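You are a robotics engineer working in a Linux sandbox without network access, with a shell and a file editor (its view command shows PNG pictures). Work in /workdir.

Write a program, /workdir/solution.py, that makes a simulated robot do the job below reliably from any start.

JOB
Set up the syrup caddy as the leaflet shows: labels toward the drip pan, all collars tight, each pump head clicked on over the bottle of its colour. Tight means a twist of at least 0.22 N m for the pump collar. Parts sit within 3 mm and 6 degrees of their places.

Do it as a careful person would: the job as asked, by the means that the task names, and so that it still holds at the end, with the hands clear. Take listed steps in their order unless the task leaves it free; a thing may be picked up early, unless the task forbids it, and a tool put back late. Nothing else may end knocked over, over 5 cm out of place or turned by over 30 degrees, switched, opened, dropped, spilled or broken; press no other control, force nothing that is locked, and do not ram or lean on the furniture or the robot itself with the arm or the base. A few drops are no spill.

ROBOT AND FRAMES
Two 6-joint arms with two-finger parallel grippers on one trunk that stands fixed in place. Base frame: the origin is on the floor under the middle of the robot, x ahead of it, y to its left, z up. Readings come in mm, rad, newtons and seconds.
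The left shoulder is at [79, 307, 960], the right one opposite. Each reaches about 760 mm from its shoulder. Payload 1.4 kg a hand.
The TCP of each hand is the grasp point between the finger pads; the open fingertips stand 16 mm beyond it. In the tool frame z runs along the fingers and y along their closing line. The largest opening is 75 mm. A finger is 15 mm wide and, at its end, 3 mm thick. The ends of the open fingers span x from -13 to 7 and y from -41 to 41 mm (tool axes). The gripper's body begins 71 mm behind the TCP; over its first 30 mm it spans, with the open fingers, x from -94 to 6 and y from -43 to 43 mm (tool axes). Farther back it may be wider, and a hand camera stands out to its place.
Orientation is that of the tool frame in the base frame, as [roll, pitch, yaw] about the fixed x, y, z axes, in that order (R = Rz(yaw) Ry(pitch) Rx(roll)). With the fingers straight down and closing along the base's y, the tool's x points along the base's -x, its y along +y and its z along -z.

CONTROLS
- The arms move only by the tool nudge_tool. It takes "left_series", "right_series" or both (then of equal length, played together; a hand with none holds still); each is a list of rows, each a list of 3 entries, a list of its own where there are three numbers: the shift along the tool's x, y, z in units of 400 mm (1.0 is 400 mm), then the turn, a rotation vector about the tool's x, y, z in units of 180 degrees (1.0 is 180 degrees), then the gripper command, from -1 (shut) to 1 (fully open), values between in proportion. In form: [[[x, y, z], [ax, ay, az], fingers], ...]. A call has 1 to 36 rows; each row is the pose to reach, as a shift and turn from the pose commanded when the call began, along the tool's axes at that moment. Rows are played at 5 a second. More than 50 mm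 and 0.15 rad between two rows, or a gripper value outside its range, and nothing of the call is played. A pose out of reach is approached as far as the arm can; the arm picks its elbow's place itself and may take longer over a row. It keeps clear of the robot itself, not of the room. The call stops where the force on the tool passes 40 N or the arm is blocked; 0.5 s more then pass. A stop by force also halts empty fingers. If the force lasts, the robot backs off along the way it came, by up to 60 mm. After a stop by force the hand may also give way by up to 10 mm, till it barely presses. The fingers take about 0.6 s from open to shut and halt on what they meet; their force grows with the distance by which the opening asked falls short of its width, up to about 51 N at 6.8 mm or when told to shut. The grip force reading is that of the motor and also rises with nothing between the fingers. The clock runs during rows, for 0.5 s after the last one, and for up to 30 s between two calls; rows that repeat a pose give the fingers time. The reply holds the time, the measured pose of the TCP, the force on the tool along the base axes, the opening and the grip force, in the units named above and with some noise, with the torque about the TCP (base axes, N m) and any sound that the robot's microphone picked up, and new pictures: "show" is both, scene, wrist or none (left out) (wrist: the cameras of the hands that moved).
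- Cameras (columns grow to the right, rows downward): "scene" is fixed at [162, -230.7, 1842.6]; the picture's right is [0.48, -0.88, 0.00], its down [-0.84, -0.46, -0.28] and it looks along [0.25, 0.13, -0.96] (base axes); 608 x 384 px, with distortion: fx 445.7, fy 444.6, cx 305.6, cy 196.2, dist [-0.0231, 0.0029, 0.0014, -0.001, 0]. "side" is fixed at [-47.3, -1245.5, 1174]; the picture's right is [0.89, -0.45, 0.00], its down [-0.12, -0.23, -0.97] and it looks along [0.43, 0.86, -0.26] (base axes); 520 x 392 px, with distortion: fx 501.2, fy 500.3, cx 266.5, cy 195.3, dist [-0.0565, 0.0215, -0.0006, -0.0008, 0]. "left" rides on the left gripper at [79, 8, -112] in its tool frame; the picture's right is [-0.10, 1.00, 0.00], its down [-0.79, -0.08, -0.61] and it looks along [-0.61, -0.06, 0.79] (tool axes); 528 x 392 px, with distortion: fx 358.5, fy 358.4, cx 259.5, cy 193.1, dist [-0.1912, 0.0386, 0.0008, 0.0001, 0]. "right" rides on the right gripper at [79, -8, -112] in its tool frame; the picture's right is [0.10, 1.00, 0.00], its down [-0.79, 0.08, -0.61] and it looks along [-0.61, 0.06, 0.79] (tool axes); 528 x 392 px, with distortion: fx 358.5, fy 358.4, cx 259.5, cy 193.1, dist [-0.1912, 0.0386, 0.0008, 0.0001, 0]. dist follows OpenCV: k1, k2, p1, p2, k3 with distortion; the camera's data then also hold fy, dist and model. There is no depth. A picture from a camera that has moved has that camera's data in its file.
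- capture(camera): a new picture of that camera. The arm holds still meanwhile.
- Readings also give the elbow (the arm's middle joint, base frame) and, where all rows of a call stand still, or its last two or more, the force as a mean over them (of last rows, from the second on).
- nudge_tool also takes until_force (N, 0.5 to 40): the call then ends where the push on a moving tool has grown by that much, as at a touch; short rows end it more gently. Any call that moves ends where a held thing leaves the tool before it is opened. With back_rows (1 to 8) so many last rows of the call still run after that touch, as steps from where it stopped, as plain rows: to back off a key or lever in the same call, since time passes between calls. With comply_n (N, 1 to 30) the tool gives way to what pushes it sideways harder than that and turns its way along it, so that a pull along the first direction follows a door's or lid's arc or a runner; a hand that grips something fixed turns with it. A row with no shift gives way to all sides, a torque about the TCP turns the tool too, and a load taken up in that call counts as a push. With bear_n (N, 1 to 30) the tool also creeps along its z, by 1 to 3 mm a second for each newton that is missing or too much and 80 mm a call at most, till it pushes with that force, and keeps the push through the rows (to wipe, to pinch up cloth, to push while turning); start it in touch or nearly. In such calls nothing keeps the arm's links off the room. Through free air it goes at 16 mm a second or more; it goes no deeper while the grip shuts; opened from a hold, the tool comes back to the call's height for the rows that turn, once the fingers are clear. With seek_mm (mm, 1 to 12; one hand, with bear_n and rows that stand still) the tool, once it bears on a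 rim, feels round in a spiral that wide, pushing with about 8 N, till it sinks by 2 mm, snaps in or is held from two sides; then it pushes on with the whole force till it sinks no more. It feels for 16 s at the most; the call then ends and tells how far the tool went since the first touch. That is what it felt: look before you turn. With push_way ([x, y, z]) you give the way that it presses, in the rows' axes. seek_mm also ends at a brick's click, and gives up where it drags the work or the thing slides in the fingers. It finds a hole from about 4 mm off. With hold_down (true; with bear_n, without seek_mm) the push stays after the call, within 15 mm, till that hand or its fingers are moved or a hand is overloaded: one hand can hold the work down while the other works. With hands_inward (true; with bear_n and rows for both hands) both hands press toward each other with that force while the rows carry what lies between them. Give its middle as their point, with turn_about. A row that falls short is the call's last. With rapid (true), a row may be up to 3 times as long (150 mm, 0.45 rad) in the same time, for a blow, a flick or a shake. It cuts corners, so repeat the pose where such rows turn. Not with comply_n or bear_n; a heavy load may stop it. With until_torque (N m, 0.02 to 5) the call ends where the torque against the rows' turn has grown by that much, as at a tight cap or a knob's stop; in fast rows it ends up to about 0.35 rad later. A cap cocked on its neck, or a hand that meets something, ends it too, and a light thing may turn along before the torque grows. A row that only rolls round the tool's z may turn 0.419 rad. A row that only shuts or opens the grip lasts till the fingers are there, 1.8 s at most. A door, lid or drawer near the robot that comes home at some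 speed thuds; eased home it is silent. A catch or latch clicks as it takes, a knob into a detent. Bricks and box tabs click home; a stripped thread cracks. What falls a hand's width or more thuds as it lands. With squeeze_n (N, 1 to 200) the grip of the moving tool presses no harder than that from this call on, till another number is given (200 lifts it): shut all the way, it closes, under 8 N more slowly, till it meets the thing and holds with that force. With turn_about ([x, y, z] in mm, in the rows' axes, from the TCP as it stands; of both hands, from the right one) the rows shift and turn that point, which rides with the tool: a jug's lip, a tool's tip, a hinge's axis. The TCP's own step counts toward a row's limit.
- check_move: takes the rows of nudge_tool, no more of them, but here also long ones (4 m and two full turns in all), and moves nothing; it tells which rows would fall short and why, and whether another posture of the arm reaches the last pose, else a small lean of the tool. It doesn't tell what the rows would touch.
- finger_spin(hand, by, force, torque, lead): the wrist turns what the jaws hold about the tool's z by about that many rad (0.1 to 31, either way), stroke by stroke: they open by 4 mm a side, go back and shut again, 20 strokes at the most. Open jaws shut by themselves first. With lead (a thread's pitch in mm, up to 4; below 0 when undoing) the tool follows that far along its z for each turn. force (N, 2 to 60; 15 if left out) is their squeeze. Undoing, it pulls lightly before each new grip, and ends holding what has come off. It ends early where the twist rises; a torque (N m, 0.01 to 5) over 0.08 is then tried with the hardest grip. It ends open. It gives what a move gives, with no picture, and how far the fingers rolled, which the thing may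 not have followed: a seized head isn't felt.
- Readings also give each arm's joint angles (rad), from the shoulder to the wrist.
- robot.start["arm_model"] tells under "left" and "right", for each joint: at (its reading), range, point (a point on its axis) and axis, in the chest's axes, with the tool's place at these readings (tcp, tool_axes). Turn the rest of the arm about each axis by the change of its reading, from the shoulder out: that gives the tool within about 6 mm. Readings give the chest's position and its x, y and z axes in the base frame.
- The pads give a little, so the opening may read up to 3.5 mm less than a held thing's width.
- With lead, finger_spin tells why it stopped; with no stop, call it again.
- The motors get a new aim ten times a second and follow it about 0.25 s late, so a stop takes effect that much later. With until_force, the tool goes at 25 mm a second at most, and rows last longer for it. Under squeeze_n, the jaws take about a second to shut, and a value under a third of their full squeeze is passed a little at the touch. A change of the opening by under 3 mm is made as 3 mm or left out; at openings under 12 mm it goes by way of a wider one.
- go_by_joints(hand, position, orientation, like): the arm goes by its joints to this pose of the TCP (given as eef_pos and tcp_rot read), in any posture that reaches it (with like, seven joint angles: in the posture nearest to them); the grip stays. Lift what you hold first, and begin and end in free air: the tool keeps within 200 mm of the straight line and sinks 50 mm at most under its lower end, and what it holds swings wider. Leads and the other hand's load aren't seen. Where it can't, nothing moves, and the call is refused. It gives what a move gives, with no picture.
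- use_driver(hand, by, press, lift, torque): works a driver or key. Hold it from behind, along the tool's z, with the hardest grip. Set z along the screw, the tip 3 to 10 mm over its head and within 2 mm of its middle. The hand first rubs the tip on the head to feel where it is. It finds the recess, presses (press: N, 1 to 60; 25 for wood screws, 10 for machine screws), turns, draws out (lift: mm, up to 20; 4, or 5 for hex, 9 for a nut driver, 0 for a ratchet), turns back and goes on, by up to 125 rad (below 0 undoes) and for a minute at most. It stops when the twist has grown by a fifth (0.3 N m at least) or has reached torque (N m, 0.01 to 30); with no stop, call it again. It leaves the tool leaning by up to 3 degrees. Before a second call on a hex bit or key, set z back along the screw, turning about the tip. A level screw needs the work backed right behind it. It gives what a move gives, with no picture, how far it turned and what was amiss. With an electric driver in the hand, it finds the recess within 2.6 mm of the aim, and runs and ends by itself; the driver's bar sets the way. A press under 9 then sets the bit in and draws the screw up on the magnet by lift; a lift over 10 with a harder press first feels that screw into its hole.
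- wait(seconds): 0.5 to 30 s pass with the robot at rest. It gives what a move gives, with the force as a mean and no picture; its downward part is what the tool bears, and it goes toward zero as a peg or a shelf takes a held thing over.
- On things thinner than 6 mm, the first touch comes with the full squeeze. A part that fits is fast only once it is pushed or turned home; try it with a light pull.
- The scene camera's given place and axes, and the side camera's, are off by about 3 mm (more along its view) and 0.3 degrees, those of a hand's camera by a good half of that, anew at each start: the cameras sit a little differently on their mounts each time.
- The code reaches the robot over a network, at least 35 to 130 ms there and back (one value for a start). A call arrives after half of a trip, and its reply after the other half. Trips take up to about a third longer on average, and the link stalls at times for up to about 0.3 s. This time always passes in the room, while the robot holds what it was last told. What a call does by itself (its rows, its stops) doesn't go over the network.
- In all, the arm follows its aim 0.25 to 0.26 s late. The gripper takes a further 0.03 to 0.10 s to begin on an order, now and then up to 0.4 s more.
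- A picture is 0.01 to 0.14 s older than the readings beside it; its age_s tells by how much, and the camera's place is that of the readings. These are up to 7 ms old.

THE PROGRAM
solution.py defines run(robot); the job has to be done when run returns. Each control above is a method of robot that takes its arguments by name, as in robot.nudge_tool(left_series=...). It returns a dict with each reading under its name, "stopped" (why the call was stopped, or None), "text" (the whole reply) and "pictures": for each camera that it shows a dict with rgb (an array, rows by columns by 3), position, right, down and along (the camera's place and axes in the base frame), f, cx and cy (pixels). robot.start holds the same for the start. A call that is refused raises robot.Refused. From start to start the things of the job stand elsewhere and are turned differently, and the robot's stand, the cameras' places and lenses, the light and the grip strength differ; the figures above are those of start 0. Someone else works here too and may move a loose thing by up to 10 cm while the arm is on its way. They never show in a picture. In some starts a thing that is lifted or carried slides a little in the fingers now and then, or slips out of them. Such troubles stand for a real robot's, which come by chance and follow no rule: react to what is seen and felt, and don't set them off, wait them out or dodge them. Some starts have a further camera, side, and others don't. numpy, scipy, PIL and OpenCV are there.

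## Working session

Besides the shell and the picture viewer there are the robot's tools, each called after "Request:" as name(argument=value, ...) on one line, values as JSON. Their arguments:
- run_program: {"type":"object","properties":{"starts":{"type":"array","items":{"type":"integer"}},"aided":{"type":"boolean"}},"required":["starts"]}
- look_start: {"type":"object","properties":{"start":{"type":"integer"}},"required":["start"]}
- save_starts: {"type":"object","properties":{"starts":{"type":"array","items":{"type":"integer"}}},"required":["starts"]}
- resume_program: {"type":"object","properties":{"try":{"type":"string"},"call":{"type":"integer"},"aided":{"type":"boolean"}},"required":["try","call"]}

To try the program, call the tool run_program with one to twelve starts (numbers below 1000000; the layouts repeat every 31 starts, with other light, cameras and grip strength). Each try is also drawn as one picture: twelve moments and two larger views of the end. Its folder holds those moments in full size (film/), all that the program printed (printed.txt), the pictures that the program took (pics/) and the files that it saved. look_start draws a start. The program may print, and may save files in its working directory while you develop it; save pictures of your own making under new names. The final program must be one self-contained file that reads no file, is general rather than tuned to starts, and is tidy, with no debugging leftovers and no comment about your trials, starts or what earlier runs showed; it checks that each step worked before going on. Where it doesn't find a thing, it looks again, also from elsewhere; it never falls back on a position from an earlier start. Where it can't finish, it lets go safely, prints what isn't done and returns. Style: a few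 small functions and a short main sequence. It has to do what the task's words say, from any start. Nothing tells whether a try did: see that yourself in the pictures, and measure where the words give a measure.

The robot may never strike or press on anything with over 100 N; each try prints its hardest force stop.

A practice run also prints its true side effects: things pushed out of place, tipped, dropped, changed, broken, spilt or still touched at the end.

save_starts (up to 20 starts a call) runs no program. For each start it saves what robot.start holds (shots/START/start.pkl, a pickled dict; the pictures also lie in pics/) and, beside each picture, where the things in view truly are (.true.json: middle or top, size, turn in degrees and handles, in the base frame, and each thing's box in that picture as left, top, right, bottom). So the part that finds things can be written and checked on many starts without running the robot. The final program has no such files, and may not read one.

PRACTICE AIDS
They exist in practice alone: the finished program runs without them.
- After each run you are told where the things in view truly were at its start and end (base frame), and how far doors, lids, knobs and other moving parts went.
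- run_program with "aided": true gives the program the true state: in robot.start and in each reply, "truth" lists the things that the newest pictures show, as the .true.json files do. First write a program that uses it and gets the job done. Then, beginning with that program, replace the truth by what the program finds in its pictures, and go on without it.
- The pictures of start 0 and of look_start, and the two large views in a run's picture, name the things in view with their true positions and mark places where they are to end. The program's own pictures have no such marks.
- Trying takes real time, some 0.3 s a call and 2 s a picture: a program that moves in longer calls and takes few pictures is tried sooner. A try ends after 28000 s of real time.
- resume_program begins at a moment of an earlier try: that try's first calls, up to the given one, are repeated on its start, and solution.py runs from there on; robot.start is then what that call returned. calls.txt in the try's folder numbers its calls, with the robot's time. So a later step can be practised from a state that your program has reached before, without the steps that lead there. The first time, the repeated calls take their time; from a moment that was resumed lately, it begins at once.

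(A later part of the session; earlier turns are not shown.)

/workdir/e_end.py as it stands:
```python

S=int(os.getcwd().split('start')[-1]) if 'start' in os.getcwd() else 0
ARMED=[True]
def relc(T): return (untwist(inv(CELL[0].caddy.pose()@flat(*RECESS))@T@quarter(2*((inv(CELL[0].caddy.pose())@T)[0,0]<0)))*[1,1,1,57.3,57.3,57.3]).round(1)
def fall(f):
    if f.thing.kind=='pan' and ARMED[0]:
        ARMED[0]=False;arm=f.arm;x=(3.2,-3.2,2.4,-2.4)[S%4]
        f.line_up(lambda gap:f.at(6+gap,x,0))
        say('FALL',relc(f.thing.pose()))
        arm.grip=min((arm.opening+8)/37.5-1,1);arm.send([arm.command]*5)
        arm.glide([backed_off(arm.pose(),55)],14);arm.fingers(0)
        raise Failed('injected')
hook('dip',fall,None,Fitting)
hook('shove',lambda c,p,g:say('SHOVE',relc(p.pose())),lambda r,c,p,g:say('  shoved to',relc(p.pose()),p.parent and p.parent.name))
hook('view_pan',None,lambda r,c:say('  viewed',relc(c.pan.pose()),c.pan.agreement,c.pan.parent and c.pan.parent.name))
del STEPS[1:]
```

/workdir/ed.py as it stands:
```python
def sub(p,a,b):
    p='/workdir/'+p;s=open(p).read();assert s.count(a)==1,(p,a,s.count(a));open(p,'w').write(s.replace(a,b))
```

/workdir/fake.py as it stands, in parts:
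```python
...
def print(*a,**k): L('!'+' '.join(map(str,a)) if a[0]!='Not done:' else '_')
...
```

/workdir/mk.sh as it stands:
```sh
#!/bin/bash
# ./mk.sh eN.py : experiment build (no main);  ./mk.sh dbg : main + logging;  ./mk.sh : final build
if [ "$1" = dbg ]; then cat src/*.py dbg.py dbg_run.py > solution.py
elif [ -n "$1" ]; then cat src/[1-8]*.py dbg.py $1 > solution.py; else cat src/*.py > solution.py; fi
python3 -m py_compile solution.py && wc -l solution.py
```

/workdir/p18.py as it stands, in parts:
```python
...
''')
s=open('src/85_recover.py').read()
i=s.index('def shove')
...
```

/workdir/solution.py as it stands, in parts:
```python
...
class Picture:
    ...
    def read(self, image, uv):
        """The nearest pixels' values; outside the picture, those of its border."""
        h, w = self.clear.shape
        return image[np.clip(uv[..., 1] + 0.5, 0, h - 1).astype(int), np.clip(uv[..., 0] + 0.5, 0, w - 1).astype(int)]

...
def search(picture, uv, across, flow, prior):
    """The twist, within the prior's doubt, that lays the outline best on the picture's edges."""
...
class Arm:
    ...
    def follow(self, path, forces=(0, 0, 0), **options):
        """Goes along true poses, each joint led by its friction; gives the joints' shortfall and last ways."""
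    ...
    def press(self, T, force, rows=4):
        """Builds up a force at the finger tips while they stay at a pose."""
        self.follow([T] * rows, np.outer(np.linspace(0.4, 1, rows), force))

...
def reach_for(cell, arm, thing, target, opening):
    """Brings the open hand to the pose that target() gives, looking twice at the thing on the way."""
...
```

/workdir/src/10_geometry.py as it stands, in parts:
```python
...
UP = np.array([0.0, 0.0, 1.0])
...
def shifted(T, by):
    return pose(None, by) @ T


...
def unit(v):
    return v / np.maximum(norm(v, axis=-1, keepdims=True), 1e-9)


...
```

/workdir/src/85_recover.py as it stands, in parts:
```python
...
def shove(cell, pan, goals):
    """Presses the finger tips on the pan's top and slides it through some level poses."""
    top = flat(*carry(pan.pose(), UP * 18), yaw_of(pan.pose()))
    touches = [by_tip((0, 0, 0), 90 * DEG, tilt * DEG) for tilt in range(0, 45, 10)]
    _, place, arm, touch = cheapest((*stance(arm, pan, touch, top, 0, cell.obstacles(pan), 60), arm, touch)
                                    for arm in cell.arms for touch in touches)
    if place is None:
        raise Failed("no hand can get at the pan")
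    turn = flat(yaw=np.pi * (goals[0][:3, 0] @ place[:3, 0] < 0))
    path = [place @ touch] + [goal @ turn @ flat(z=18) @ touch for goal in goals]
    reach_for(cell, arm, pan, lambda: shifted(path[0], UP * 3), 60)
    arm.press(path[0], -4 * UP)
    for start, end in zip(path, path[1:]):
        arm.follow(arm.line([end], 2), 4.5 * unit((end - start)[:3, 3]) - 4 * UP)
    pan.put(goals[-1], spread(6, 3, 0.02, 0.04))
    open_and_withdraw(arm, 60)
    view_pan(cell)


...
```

```bash
cd /workdir && for s in 53 58 61 47 44 50; do echo "--- $s"; grep -E "FALL|SHOVE|shoved|viewed|XX|   f |!!|reached|pick" runs/053_start$s/say.txt | sed -n '/FALL/,$p' | cut -c1-170; done; sed -n 44,54p runs/053_start53/calls.txt | cut -c1-400
```

```text
--- 53
[26 51s] FALL [ 3.4 -0.9  9.9 -0.2 -0.   0.1]
[29 57s] XX injected
[40 74s]   viewed [  2.2  -0.6   6.8 -10.9  -1.8   0.1] 0.77 caddy
[40 74s] SHOVE [  2.2  -0.6   6.8 -10.9  -1.8   0.1]
[46 84s]   reached miss [ 0.3  0.6 -0.1]
[48 88s]    f [ 0.1  1.1 -8.4]  tip[525.2 -69.6 774.6] lag[-34.6  -5.6 -49.1] F[-3.7, -2.6, 13.2] M[-0.34, -0.03, -0.06] w60.0
[49 89s]    f [-0.2 -4.5 -4. ]  tip[527.1 -76.6 774.5] lag[-29.9 -40.6 -43.4] F[-2.8, 4.9, 10.7] M[-0.12, -0.01, -0.11] w59.8
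[50 90s] !! nudge_tool ('stopped in row 4 (right hand): the force on the tool passed its limit at 40 N (the readings are from after the stop); the commanded pose is now t
[51 91s] XX stopped in row 4 (right hand): the force on the tool passed its limit at 40 N (the readings are from after the stop); the commanded pose is now the measured o
[54 94s]   viewed [-1.1  1.8 -0.2  0.4  0.1 -0.5] 0.75 caddy
[56 98s]   viewed [-1.2  2.  -0.5  0.3  0.1 -0.4] 0.75 caddy
--- 58
[28 54s] FALL [-3.5  0.2 10.2 -0.   0.2  0. ]
[31 61s] XX injected
[42 79s]   viewed [-3.4  0.8  3.   0.2  2.1 -0.3] 0.85 caddy
[42 79s] SHOVE [-3.4  0.8  3.   0.2  2.1 -0.3]
[48 90s]   reached miss [ 0.6  0.  -0.3]
[50 93s]    f [ 2.2 -2.7 -6.9]  tip[434.4 -89.3 772. ] lag[ -2.4 -26.2 -24.9] F[-3.6, 1.8, 7.4] M[0.18, 0.16, 0.1] w60.2
[51 95s]    f [-0.1 -4.5 -4. ]  tip[ 433.2 -104.9  769.9] lag[-16.  -22.8 -17. ] F[1.7, 1.9, 5.0] M[0.16, 0.1, 0.02] w60.2
[52 98s]    f [ 0.1  4.5 -4. ]  tip[436.3 -62.7 772.1] lag[-2.5  9.8 -7.3] F[-1.8, -0.7, 2.2] M[-0.1, 0.04, -0.02] w60.0
[53 101s]    f [-3.6 -2.8 -4. ]  tip[415.2 -92.1 769.1] lag[-29.4 -30.7 -18.8] F[0.8, 1.9, 4.1] M[0.21, -0.04, 0.0] w60.1
[59 109s]   viewed [ 0.9  0.2 -1.   0.4  0.3 -0.1] 0.84 caddy
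[59 109s]   shoved to [ 0.9  0.2 -1.   0.4  0.3 -0.1] caddy
[61 113s]   viewed [ 0.9  0.3 -1.1  0.4  0.3 -0.1] 0.84 caddy
--- 61
[29 55s] FALL [-3.5 -0.5  9.8 -0.1  0.   0.1]
[32 61s] XX injected
[43 78s]   viewed [-3.6  1.7  1.7  1.6  1.  -0.9] 0.86 caddy
[43 78s] SHOVE [-3.6  1.7  1.7  1.6  1.  -0.9]
[52 92s]   reached miss [-1.6  0.4 -0.4]
[54 95s]    f [ 2.7 -3.1 -5.8]  tip[ 449.  -389.2  771.2] lag[  4.6 -10.5  -6.9] F[-2.8, 1.7, 3.9] M[0.16, 0.1, -0.01] w60.0
[55 97s]    f [ 0.9 -4.4 -4. ]  tip[ 449.3 -399.5  771.9] lag[-7.5 -9.5 -8.4] F[-0.7, 0.1, 1.5] M[0.12, -0.01, -0.05] w60.0
[56 100s]    f [-0.9  4.4 -4. ]  tip[ 437.3 -367.8  770. ] lag[-24.8  21.1 -10.2] F[2.9, -2.5, 2.6] M[-0.17, -0.11, -0.04] w60.0
[57 102s]    f [-2.9 -3.5 -4. ]  tip[ 426.9 -388.2  769.5] lag[-24.5 -11.2 -10.2] F[2.3, 1.0, 3.1] M[0.2, 0.02, -0.04] w60.0
[63 110s]   viewed [ 0.9  1.2 -1.9  1.8 -0.1 -0.2] 0.87 caddy
[63 110s]   shoved to [ 0.9  1.2 -1.9  1.8 -0.1 -0.2] caddy
[65 114s]   viewed [ 1.1  1.4 -2.2  1.8 -0.1 -0.2] 0.87 caddy
--- 47
[26 57s] FALL [-2.5  0.1  9.7  0.2  0.  -0.1]
[29 64s] XX injected
[40 82s]   viewed [-2.8  1.9  3.   1.9  1.7 -0.4] 0.79 caddy
[40 82s] SHOVE [-2.8  1.9  3.   1.9  1.7 -0.4]
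[46 93s]   reached miss [ 0.1  0.8 -0.2]
[48 96s]    f [ 2.2 -2.3 -7.2]  tip[ 515.2 -269.9  774.3] lag[-10.7 -15.9 -25.9] F[-4.9, 1.6, 9.8] M[0.3, 0.09, 0.08] w60.1
[49 97s]    f [ 0.5 -4.5 -4. ]  tip[ 515.5 -295.3  772.4] lag[-10.1  -9.1 -18.4] F[-3.7, 0.7, 5.7] M[0.23, 0.02, 0.08] w60.1
[50 102s]    f [-0.5  4.5 -4. ]  tip[ 513.7 -258.7  771.1] lag[-24.2  21.  -23.5] F[-0.9, -2.9, 6.4] M[-0.24, -0.01, -0.04] w60.2
[51 104s]    f [-3.2 -3.2 -4. ]  tip[ 505.6 -273.   770.3] lag[-38.3 -20.3 -21.4] F[3.0, 2.2, 3.7] M[0.23, -0.05, -0.02] w60.1
[57 111s]   viewed [ 1.2 -0.4 -0.2  2.   0.  -0.1] 0.79 caddy
[57 111s]   shoved to [ 1.2 -0.4 -0.2  2.   0.  -0.1] caddy
[59 115s]   viewed [ 1.2 -0.4 -0.2  2.1 -0.  -0.2] 0.79 caddy
--- 44
[46 79s] FALL [ 3.4  0.  10.8  0.1 -0.1  0. ]
[49 85s] XX injected
[60 101s]   viewed [ 4.6  0.   2.8 -0.5 -1.9 -0.8] 0.75 caddy
[60 101s] SHOVE [ 4.6  0.   2.8 -0.5 -1.9 -0.8]
[66 112s]   reached miss [ 0.1 -0.2 -1.1]
[68 115s]    f [-3.  -2.5 -6.2]  tip[ 545.3 -155.7  773. ] lag[-50.9 -27.4 -43.2] F[1.9, 2.5, 7.7] M[0.22, -0.1, -0.03] w60.2
[69 117s]    f [ 1.2  4.3 -4. ]  tip[ 552.7 -133.8  775.5] lag[ -8.9  12.9 -18.4] F[-2.7, -2.1, 3.5] M[-0.13, 0.02, -0.05] w60.2
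[70 120s]    f [-1.2 -4.3 -4. ]  tip[ 542.3 -171.   771.4] lag[-30.2 -27.3 -25.3] F[0.9, 1.9, 3.3] M[0.19, -0.1, 0.02] w60.2
[71 123s]    f [ 4.1  1.8 -4. ]  tip[ 565.5 -143.8  774.5] lag[-0.5  6.2 -6.6] F[-2.7, -1.3, 0.6] M[-0.05, -0.02, -0.06] w59.9
[77 131s]   viewed [ 2.4 -1.3 -2.6 -0.5 -0.7 -0.4] 0.74 caddy
[77 131s]   shoved to [ 2.4 -1.3 -2.6 -0.5 -0.7 -0.4] caddy
[77 131s] pick pan right tilt 11 cost 7.50 to [400.  -7. 740.]
[84 144s]   reached miss [-1.3  0.5 -0.4]
[86 147s]   picked w 39.50
[90 155s]    f [-0.  -0.  -1.5]  tip[398.7  -6.4 747.6] lag[ 4.9 -1.5 -4.6] F[-1.9, -1.9, -0.1] M[0.07, 0.01, 0.04] w39.5
[94 160s] pick pan right tilt 20 cost 2.78 to [ 549. -156.  752.]
[101 169s]   reached miss [-0.7 -0.   0.8]
[103 172s]   picked w 39.20
[111 185s]    f [-0.  0. -2.] [-1.   4.9  3.8  8.2  0.1  0. ] tip[ 546.2 -156.1  768.5] lag[-1.9 -2.  -9.7] F[-2.2, -0.7, 1.0] M[0.17, -0.03, 0.05] w39.2
[112 187s]    f [ 0.5  1.9 -2. ] [1.6 4.4 3.8 8.4 0.1 0. ] tip[ 547.4 -153.7  768.5] lag[ 2.7 14.3 -2.6] F[-7.4, -4.7, -0.2] M[0.07, -0.06, 0.04] w39.2
[113 188s]    f [-0.5 -1.9 -2. ] [-3.1  3.6  4.6  8.   0.5 -0.1] tip[ 546.8 -158.4  769.3] lag[ -0.4 -16.3   4.5] F[5.2, 3.9, -1.1] M[-0.06, 0.05, -0.04] w39.2
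[114 190s]    f [ 2.4 -0.7 -2. ] [-0.4 -1.4  2.8  8.   0.3 -0. ] tip[ 552.3 -157.1  767.5] lag[18.6 -6.5  0.2] F[-7.3, 0.0, 0.5] M[-0.01, -0.04, 0.04] w39.2
[115 193s]    f [ 1.4 -0.4 -3. ] [-0.9 -1.2  0.   0.2 -0.1  0. ] tip[ 550.3 -157.2  764.9] lag[10.4 -0.4  8. ] F[3.1, -0.2, 0.6] M[0.06, -0.04, 0.03] w39.2
[123 203s]   viewed [ 0.1 -0.4 -0.  -0.  -0.3  0.2] 0.76 caddy
--- 50
[26 51s] FALL [-2.1 -0.4  9.8  0.2 -0.   0. ]
[29 58s] XX injected
[40 75s]   viewed [-2.4  1.1  2.9  0.3  2.1 -0.4] 0.76 caddy
[40 75s] SHOVE [-2.4  1.1  2.9  0.3  2.1 -0.4]
[46 86s]   reached miss [ 1.1  0.7 -0.5]
[48 89s]    f [ 2.1 -2.2 -7.3]  tip[ 505.4 -109.   774.1] lag[-27.2 -34.9 -41.5] F[-5.0, 1.6, 11.8] M[0.34, 0.03, 0.15] w60.3
[49 91s]    f [-0.4 -4.5 -4. ]  tip[ 507.7 -114.4  773.7] lag[-34.2 -46.1 -38.2] F[-1.5, 3.9, 6.7] M[0.29, 0.0, 0.07] w60.3
[50 93s]    f [ 0.4  4.5 -4. ]  tip[508.9 -89.6 775.4] lag[-14.2   8.9 -19.7] F[-1.8, -2.5, 4.9] M[-0.08, -0.06, -0.02] w60.3
[51 96s]    f [-3.7 -2.5 -4. ]  tip[ 498.7 -105.   773.2] lag[-43.3 -37.8 -33. ] F[1.8, 2.6, 4.1] M[0.2, -0.12, -0.01] w60.3
[57 104s]   viewed [-1.9 -0.   2.7  0.3  2.2 -0.3] 0.78 caddy
[57 104s]   shoved to [-1.9 -0.   2.7  0.3  2.2 -0.3] caddy
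[57 104s] pick pan right tilt 22 cost 3.31 to [ 503. -110.  752.]
[64 118s]   reached miss [ 0.8 -0.1  1.8]
[66 121s]   picked w 39.70
[74 132s]    f [-0. -0. -2.] [-1.  -1.5  2.3 -7.8  0.2 -0. ] tip[ 502.4 -111.   763.1] lag[ -3.2  -5.8 -10.3] F[1.6, 1.9, 2.5] M[-0.02, 0.15, -0.02] w39.7
[75 134s]    f [-0.2 -2.  -2. ] [-2.  -1.3  2.  -8.2  0.1  0. ] tip[ 502.1 -112.   762.9] lag[ -1.4 -15.9   2.3] F[2.7, 3.9, -0.5] M[-0.17, 0.09, -0.02] w39.7
[76 135s]    f [ 0.2  2.  -2. ] [ 1.9 -1.8  2.4 -7.3  0.   0.2] tip[ 503.1 -108.2  763.2] lag[-0.8 15.5 -2.1] F[-0.4, -2.9, 1.0] M[0.09, 0.01, 0.01] w39.7
[77 136s]    f [-2.5  0.2 -2. ] [ 0.6  0.1  2.6 -8.6 -0.   0.3] tip[ 500.8 -109.2  763.4] lag[-23.4  -2.1  -2.9] F[5.3, 0.1, 0.4] M[0.12, 0.03, 0.01] w39.7
[78 140s]    f [-1.5  0.1 -3. ] [ 0.4  1.3 -0.9 -0.4  0.1  0.3] tip[ 501.  -109.4  760.1] lag[-16.9  -5.  -13.4] F[-1.6, 0.0, 2.6] M[-0.03, 0.02, 0.06] w39.7
[86 151s]   viewed [-0.1  0.4 -0.6  0.2  0.1 -0.5] 0.76 caddy
44 82.1 s nudge_tool
45 82.1 s capture
46 84.4 s nudge_tool
47 86.0 s nudge_tool
48 87.5 s nudge_tool
49 88.9 s nudge_tool
50 90.3 s nudge_tool
51 91.0 s go_by_joints
52 92.2 s nudge_tool
53 94.4 s nudge_tool
54 94.5 s capture
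```

```bash
cd /workdir && cat > p20.py <<'EOF'
from ed import sub
sub('src/85_recover.py','''    arm.press(path[0], -4 * UP)
    for start, end in zip(path, path[1:]):
        arm.follow(arm.line([end], 2), 4.5 * unit((end - start)[:3, 3]) - 4 * UP)
''','''    force = np.zeros(3)
    for start, end in zip(path, path[1:]):
        line, last, force = arm.line([end], 1), force, 4 * unit((end - start)[:3, 3] * [1, 1, 0]) - 4 * UP
        arm.follow(line, np.linspace(last, force, len(line)))
''')
sub('src/85_recover.py','''    reach_for(cell, arm, pan, lambda: shifted(path[0], UP * 3), 60)
    force = np.zeros(3)
''','''    reach_for(cell, arm, pan, lambda: shifted(path[0], UP * 3), 60)
    force = -4 * UP
    arm.press(path[0], force, 10)
''')
EOF
python3 p20.py && sed -n '/^def shove/,/^def free_pan/p' src/85_recover.py; grep -n "def unit" -A3 src/10_geometry.py; grep -n "def between" -A8 src/10_geometry.py; cat src/*.py dbg.py dbg_run.py e_end.py > solution.py && python3 -m py_compile solution.py
```

```text
def shove(cell, pan, goals):
    """Presses the finger tips on the pan's top and slides it through some level poses."""
    top = flat(*carry(pan.pose(), UP * 18), yaw_of(pan.pose()))
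    touches = [by_tip((0, 0, 0), 90 * DEG, tilt * DEG) for tilt in range(0, 45, 10)]
    _, place, arm, touch = cheapest((*stance(arm, pan, touch, top, 0, cell.obstacles(pan), 60), arm, touch)
                                    for arm in cell.arms for touch in touches)
    if place is None:
        raise Failed("no hand can get at the pan")
    turn = flat(yaw=np.pi * (goals[0][:3, 0] @ place[:3, 0] < 0))
    path = [place @ touch] + [goal @ turn @ flat(z=18) @ touch for goal in goals]
    reach_for(cell, arm, pan, lambda: shifted(path[0], UP * 3), 60)
    force = -4 * UP
    arm.press(path[0], force, 10)
    for start, end in zip(path, path[1:]):
        line, last, force = arm.line([end], 1), force, 4 * unit((end - start)[:3, 3] * [1, 1, 0]) - 4 * UP
        arm.follow(line, np.linspace(last, force, len(line)))
    pan.put(goals[-1], spread(6, 3, 0.02, 0.04))
    open_and_withdraw(arm, 60)
    view_pan(cell)


def free_pan(cell):
69:def unit(v):
70-    return v / np.maximum(norm(v, axis=-1, keepdims=True), 1e-9)
71-
72-
79:def between(A, B, step, turn):
80-    """Evenly spaced poses after A up to B, no farther apart than step and turn."""
81-    d = untwist(inv(A) @ B)
82-    n = int(np.ceil(max(norm(d[:3]) / step, norm(d[3:]) / turn, 1e-6)))
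83-    return [A @ twist(d * k / n) for k in range(1, n + 1)]
84-
85-
86-def pointing(place, yaw, tilt):
87-    """A tool pose whose fingers lean from straight down toward the heading yaw."""
```

Request:
run_program(starts=[53,50,56,49])

```text
start 53: the program ran to its end; ended at 123 s after 64 calls; force stops 0; side effects: none; picture: runs/054_start53/film.png
truly, at the start (base frame, mm): syrup caddy middle [561.0, -66.0, 761.0], turned -92.0 degrees; yellow syrup bottle middle [417.0, 189.0, 803.0], turned -9.0 degrees; syrup pump middle [412.0, -277.0, 819.0], turned -86.0 degrees; red syrup bottle middle [551.0, 347.0, 803.0], turned -169.0 degrees; syrup pump middle [472.0, -272.0, 819.0], turned -86.0 degrees; blue syrup bottle middle [546.0, 161.0, 803.0], turned -118.0 degrees; syrup pump middle [532.0, -268.0, 819.0], turned -86.0 degrees; steel drip pan middle [447.0, 8.0, 749.0], turned -86.0 degrees; pump collar middle [423.0, 435.0, 748.0], turned 75.0 degrees; yellow pump head middle [371.0, -78.0, 752.0], turned -124.0 degrees; pump collar middle [463.0, 366.0, 748.0], turned 26.0 degrees; red pump head middle [515.0, 266.0, 752.0], turned -113.0 degrees; pump collar middle [362.0, 127.0, 748.0], turned 81.0 degrees; blue pump head middle [385.0, 266.0, 752.0], turned 175.0 degrees; pump rack middle [472.0, -272.0, 796.0], turned 4.0 degrees; white welcome box right lid wing middle [445.0, 562.0, 741.0], turned to 0.0 degrees (shut 90.0, open 0.0)
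truly, at the end (base frame, mm): syrup caddy middle [561.0, -66.0, 761.0], turned -92.0 degrees; yellow syrup bottle middle [417.0, 189.0, 803.0], turned -9.0 degrees; syrup pump middle [412.0, -277.0, 819.0], turned -86.0 degrees; red syrup bottle middle [551.0, 347.0, 803.0], turned -169.0 degrees; syrup pump middle [472.0, -272.0, 819.0], turned -86.0 degrees; blue syrup bottle middle [546.0, 161.0, 803.0], turned -118.0 degrees; syrup pump middle [532.0, -268.0, 819.0], turned -86.0 degrees; steel drip pan middle [523.0, -66.0, 761.0], turned -92.0 degrees; pump collar middle [423.0, 435.0, 748.0], turned 75.0 degrees; yellow pump head middle [371.0, -78.0, 752.0], turned -124.0 degrees; pump collar middle [463.0, 366.0, 748.0], turned 26.0 degrees; red pump head middle [515.0, 266.0, 752.0], turned -113.0 degrees; pump collar middle [362.0, 127.0, 748.0], turned 81.0 degrees; blue pump head middle [385.0, 266.0, 752.0], turned 175.0 degrees; white welcome box right lid wing middle [445.0, 562.0, 741.0], turned to 0.0 degrees (shut 90.0, open 0.0); white welcome box right back ear middle [435.0, 676.0, 741.0], turned to 0.0 degrees (shut 90.0, open 0.0)
truly, parts that move: white welcome box right lid wing turns from 90 (shut) to 0 (open) degrees: 0 at the start, 0 to 0 on the way, 0 at the end; white welcome box right back ear turns from 90 (shut) to 0 (open) degrees: 0 at the start, 0 to 0 on the way, 0 at the end; white welcome box lid flap turns from 90 (shut) to 0 (open) degrees: 0 at the start, 0 to 0 on the way, 0 at the end
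Trouble in the step 'lay the drip pan in': injected

start 50: the program ran to its end; ended at 168 s after 93 calls; force stops 0; side effects: none; picture: runs/054_start50/film.png
truly, at the start (base frame, mm): syrup caddy middle [543.0, -116.0, 761.0], turned -95.0 degrees; yellow syrup bottle middle [502.0, 118.0, 803.0], turned -151.0 degrees; syrup pump middle [447.0, -359.0, 819.0], turned -84.0 degrees; red syrup bottle middle [597.0, 80.0, 803.0], turned 174.0 degrees; syrup pump middle [507.0, -354.0, 819.0], turned -84.0 degrees; blue syrup bottle middle [390.0, 131.0, 803.0], turned -36.0 degrees; syrup pump middle [566.0, -348.0, 819.0], turned -84.0 degrees; steel drip pan middle [413.0, -81.0, 749.0], turned -90.0 degrees; pump collar middle [364.0, 230.0, 748.0], turned -162.0 degrees; yellow pump head middle [481.0, 209.0, 752.0], turned 91.0 degrees; pump collar middle [315.0, -2.0, 748.0], turned -47.0 degrees; red pump head middle [339.0, -167.0, 752.0], turned -5.0 degrees; pump collar middle [615.0, 181.0, 748.0], turned 155.0 degrees; blue pump head middle [570.0, 292.0, 752.0], turned -172.0 degrees; white welcome box right lid wing middle [394.0, 462.0, 741.0], turned to 0.0 degrees (shut 90.0, open 0.0); white welcome box right back ear middle [385.0, 576.0, 741.0], turned to 0.0 degrees (shut 90.0, open 0.0)
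truly, at the end (base frame, mm): syrup caddy middle [543.0, -116.0, 761.0], turned -95.0 degrees; yellow syrup bottle middle [502.0, 118.0, 803.0], turned -151.0 degrees; syrup pump middle [447.0, -359.0, 819.0], turned -84.0 degrees; red syrup bottle middle [597.0, 80.0, 803.0], turned 174.0 degrees; syrup pump middle [507.0, -354.0, 819.0], turned -84.0 degrees; blue syrup bottle middle [390.0, 131.0, 803.0], turned -36.0 degrees; syrup pump middle [566.0, -348.0, 819.0], turned -84.0 degrees; steel drip pan middle [506.0, -111.0, 761.0], turned -95.0 degrees; pump collar middle [364.0, 230.0, 748.0], turned -162.0 degrees; yellow pump head middle [481.0, 209.0, 752.0], turned 91.0 degrees; pump collar middle [315.0, -2.0, 748.0], turned -47.0 degrees; red pump head middle [339.0, -167.0, 752.0], turned -5.0 degrees; pump collar middle [615.0, 181.0, 748.0], turned 155.0 degrees; blue pump head middle [570.0, 292.0, 752.0], turned -172.0 degrees; white welcome box right lid wing middle [394.0, 462.0, 741.0], turned to 0.0 degrees (shut 90.0, open 0.0); white welcome box right back ear middle [385.0, 576.0, 741.0], turned to 0.0 degrees (shut 90.0, open 0.0)
truly, parts that move: white welcome box right lid wing turns from 90 (shut) to 0 (open) degrees: 0 at the start, 0 to 0 on the way, 0 at the end; white welcome box right back ear turns from 90 (shut) to 0 (open) degrees: 0 at the start, 0 to 0 on the way, 0 at the end; white welcome box lid flap turns from 90 (shut) to 0 (open) degrees: 0 at the start, 0 to 0 on the way, 0 at the end
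Trouble in the step 'lay the drip pan in': injected

start 56: the program ran to its end; ended at 215 s after 122 calls; force stops 0; side effects: none; picture: runs/054_start56/film.png
truly, at the start (base frame, mm): syrup caddy middle [609.0, -210.0, 761.0], turned -91.0 degrees; yellow syrup bottle middle [573.0, -29.0, 803.0], turned -119.0 degrees; syrup pump middle [407.0, -426.0, 819.0], turned -81.0 degrees; red syrup bottle middle [620.0, 136.0, 803.0], turned 26.0 degrees; syrup pump middle [466.0, -417.0, 819.0], turned -81.0 degrees; blue syrup bottle middle [652.0, 250.0, 803.0], turned 178.0 degrees; syrup pump middle [525.0, -407.0, 819.0], turned -81.0 degrees; steel drip pan middle [435.0, -231.0, 749.0], turned 132.0 degrees; pump collar middle [478.0, 36.0, 748.0], turned 164.0 degrees; yellow pump head middle [381.0, 184.0, 752.0], turned 126.0 degrees; pump collar middle [459.0, 116.0, 748.0], turned 110.0 degrees; red pump head middle [401.0, -30.0, 752.0], turned 72.0 degrees; pump collar middle [537.0, 142.0, 748.0], turned 88.0 degrees; blue pump head middle [401.0, 42.0, 752.0], turned -160.0 degrees; white welcome box right lid wing middle [444.0, 412.0, 741.0], turned to 0.0 degrees (shut 90.0, open 0.0); pump rack middle [466.0, -417.0, 796.0], turned 9.0 degrees
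truly, at the end (base frame, mm): syrup caddy middle [586.0, -212.0, 761.0], turned -92.0 degrees; yellow syrup bottle middle [573.0, -29.0, 803.0], turned -119.0 degrees; syrup pump middle [407.0, -426.0, 819.0], turned -81.0 degrees; red syrup bottle middle [620.0, 136.0, 803.0], turned 26.0 degrees; syrup pump middle [466.0, -417.0, 819.0], turned -81.0 degrees; blue syrup bottle middle [652.0, 250.0, 803.0], turned 178.0 degrees; syrup pump middle [525.0, -407.0, 819.0], turned -81.0 degrees; steel drip pan middle [548.0, -209.0, 761.0], turned 88.0 degrees; pump collar middle [478.0, 36.0, 748.0], turned 164.0 degrees; yellow pump head middle [381.0, 184.0, 752.0], turned 126.0 degrees; pump collar middle [459.0, 116.0, 748.0], turned 110.0 degrees; red pump head middle [401.0, -30.0, 752.0], turned 72.0 degrees; pump collar middle [537.0, 142.0, 748.0], turned 88.0 degrees; blue pump head middle [401.0, 42.0, 752.0], turned -160.0 degrees; pump rack middle [466.0, -417.0, 796.0], turned 9.0 degrees; white welcome box right back ear middle [435.0, 526.0, 741.0], turned to 0.0 degrees (shut 90.0, open 0.0)
truly, parts that move: white welcome box right lid wing turns from 90 (shut) to 0 (open) degrees: 0 at the start, 0 to 0 on the way, 0 at the end; white welcome box right back ear turns from 90 (shut) to 0 (open) degrees: 0 at the start, 0 to 0 on the way, 0 at the end; white welcome box lid flap turns from 90 (shut) to 0 (open) degrees: 0 at the start, 0 to 0 on the way, 0 at the end
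Trouble in the step 'lay the drip pan in': injected

start 49: the program ran to its end; ended at 122 s after 65 calls; force stops 0; side effects: none; picture: runs/054_start49/film.png
truly, at the start (base frame, mm): syrup caddy middle [555.0, -109.0, 761.0], turned -91.0 degrees; yellow syrup bottle middle [527.0, 102.0, 803.0], turned -83.0 degrees; syrup pump middle [373.0, -313.0, 819.0], turned -78.0 degrees; red syrup bottle middle [367.0, 369.0, 803.0], turned 80.0 degrees; syrup pump middle [432.0, -301.0, 819.0], turned -78.0 degrees; blue syrup bottle middle [532.0, 197.0, 803.0], turned 33.0 degrees; syrup pump middle [491.0, -289.0, 819.0], turned -78.0 degrees; steel drip pan middle [379.0, -131.0, 749.0], turned -138.0 degrees; pump collar middle [491.0, 344.0, 748.0], turned 178.0 degrees; yellow pump head middle [351.0, 35.0, 752.0], turned -27.0 degrees; pump collar middle [520.0, 288.0, 748.0], turned -12.0 degrees; red pump head middle [383.0, 161.0, 752.0], turned -118.0 degrees; pump collar middle [460.0, 150.0, 748.0], turned 8.0 degrees; blue pump head middle [350.0, 251.0, 752.0], turned 63.0 degrees; pump rack middle [432.0, -301.0, 796.0], turned 12.0 degrees; white welcome box lid flap middle [495.0, 409.0, 741.0], turned to 0.0 degrees (shut 90.0, open 0.0)
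truly, at the end (base frame, mm): syrup caddy middle [555.0, -109.0, 761.0], turned -91.0 degrees; yellow syrup bottle middle [527.0, 102.0, 803.0], turned -83.0 degrees; syrup pump middle [373.0, -313.0, 819.0], turned -78.0 degrees; red syrup bottle middle [367.0, 369.0, 803.0], turned 80.0 degrees; syrup pump middle [432.0, -301.0, 819.0], turned -78.0 degrees; blue syrup bottle middle [532.0, 197.0, 803.0], turned 33.0 degrees; syrup pump middle [491.0, -289.0, 819.0], turned -78.0 degrees; steel drip pan middle [517.0, -110.0, 761.0], turned -91.0 degrees; pump collar middle [491.0, 344.0, 748.0], turned 178.0 degrees; yellow pump head middle [351.0, 35.0, 752.0], turned -27.0 degrees; pump collar middle [520.0, 288.0, 748.0], turned -12.0 degrees; red pump head middle [383.0, 161.0, 752.0], turned -118.0 degrees; pump collar middle [460.0, 150.0, 748.0], turned 8.0 degrees; blue pump head middle [350.0, 251.0, 752.0], turned 63.0 degrees; white welcome box right lid wing middle [394.0, 512.0, 741.0], turned to 0.0 degrees (shut 90.0, open 0.0); white welcome box right back ear middle [385.0, 626.0, 741.0], turned to 0.0 degrees (shut 90.0, open 0.0)
truly, parts that move: white welcome box lid flap turns from 90 (shut) to 0 (open) degrees: 0 at the start, 0 to 0 on the way, 0 at the end; white welcome box right lid wing turns from 90 (shut) to 0 (open) degrees: 0 at the start, 0 to 0 on the way, 0 at the end; white welcome box right back ear turns from 90 (shut) to 0 (open) degrees: 0 at the start, 0 to 0 on the way, 0 at the end
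Trouble in the step 'lay the drip pan in': injected
```

```bash
cd /workdir && ./mk.sh && awk 'length>120{print FILENAME": "FNR}' solution.py; python3 - <<'EOF'
import ast,re
s=open('/workdir/solution.py').read();t=ast.parse(s)
names=[]
for n in ast.walk(t):
    if isinstance(n,(ast.FunctionDef,ast.ClassDef)): names.append(n.name)
    if isinstance(n,(ast.Import,ast.ImportFrom)): names+=[a.asname or a.name for a in n.names]
for n in t.body:
    if isinstance(n,ast.Assign):
        names+=[x.id for tg in n.targets for x in ast.walk(tg) if isinstance(x,ast.Name)]
print('unused',[n for n in set(names) if len(re.findall(r'\b'+n+r'\b',s))<2])
print([l for l in s.splitlines() if re.search(r'open\(|pickle|truth|start \d|trial|debug|TODO',l)])
EOF
md5sum solution.py; cp solution.py old/solution_055.py; rm -rf old/src_055; cp -r src old/src_055; head -30 solution.py
```

```text
2202 solution.py
unused []
[]
5feb77b1976b5eee6c2a35b40af081b4  solution.py
"""Sets up the syrup caddy: drip pan, bottles, pumps, collars and heads, in the leaflet's order.

Shape models of the parts are fitted to the pictures. One Kalman filter holds the poses of the parts
together with the errors of the arms and cameras. Every step is checked by sight or feel, and is
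started afresh if it fails. The job itself is at the end of the file. Lengths are in mm, angles in rad.
"""
from collections import namedtuple
from contextlib import contextmanager, suppress
from functools import cached_property, partial

import cv2
import numpy as np
from numpy.linalg import inv, norm
from scipy.optimize import linprog
from scipy.sparse.csgraph import dijkstra
from scipy.spatial.transform import Rotation

TABLE = 740.0
UP = np.array([0.0, 0.0, 1.0])
DEG = np.pi / 180


# ---------------------------------------------------------------- poses

def pose(turn=None, place=(0, 0, 0)):
    T = np.eye(4)
    T[:3, 3] = place
    if turn is not None:
        T[:3, :3] = turn
    return T
```

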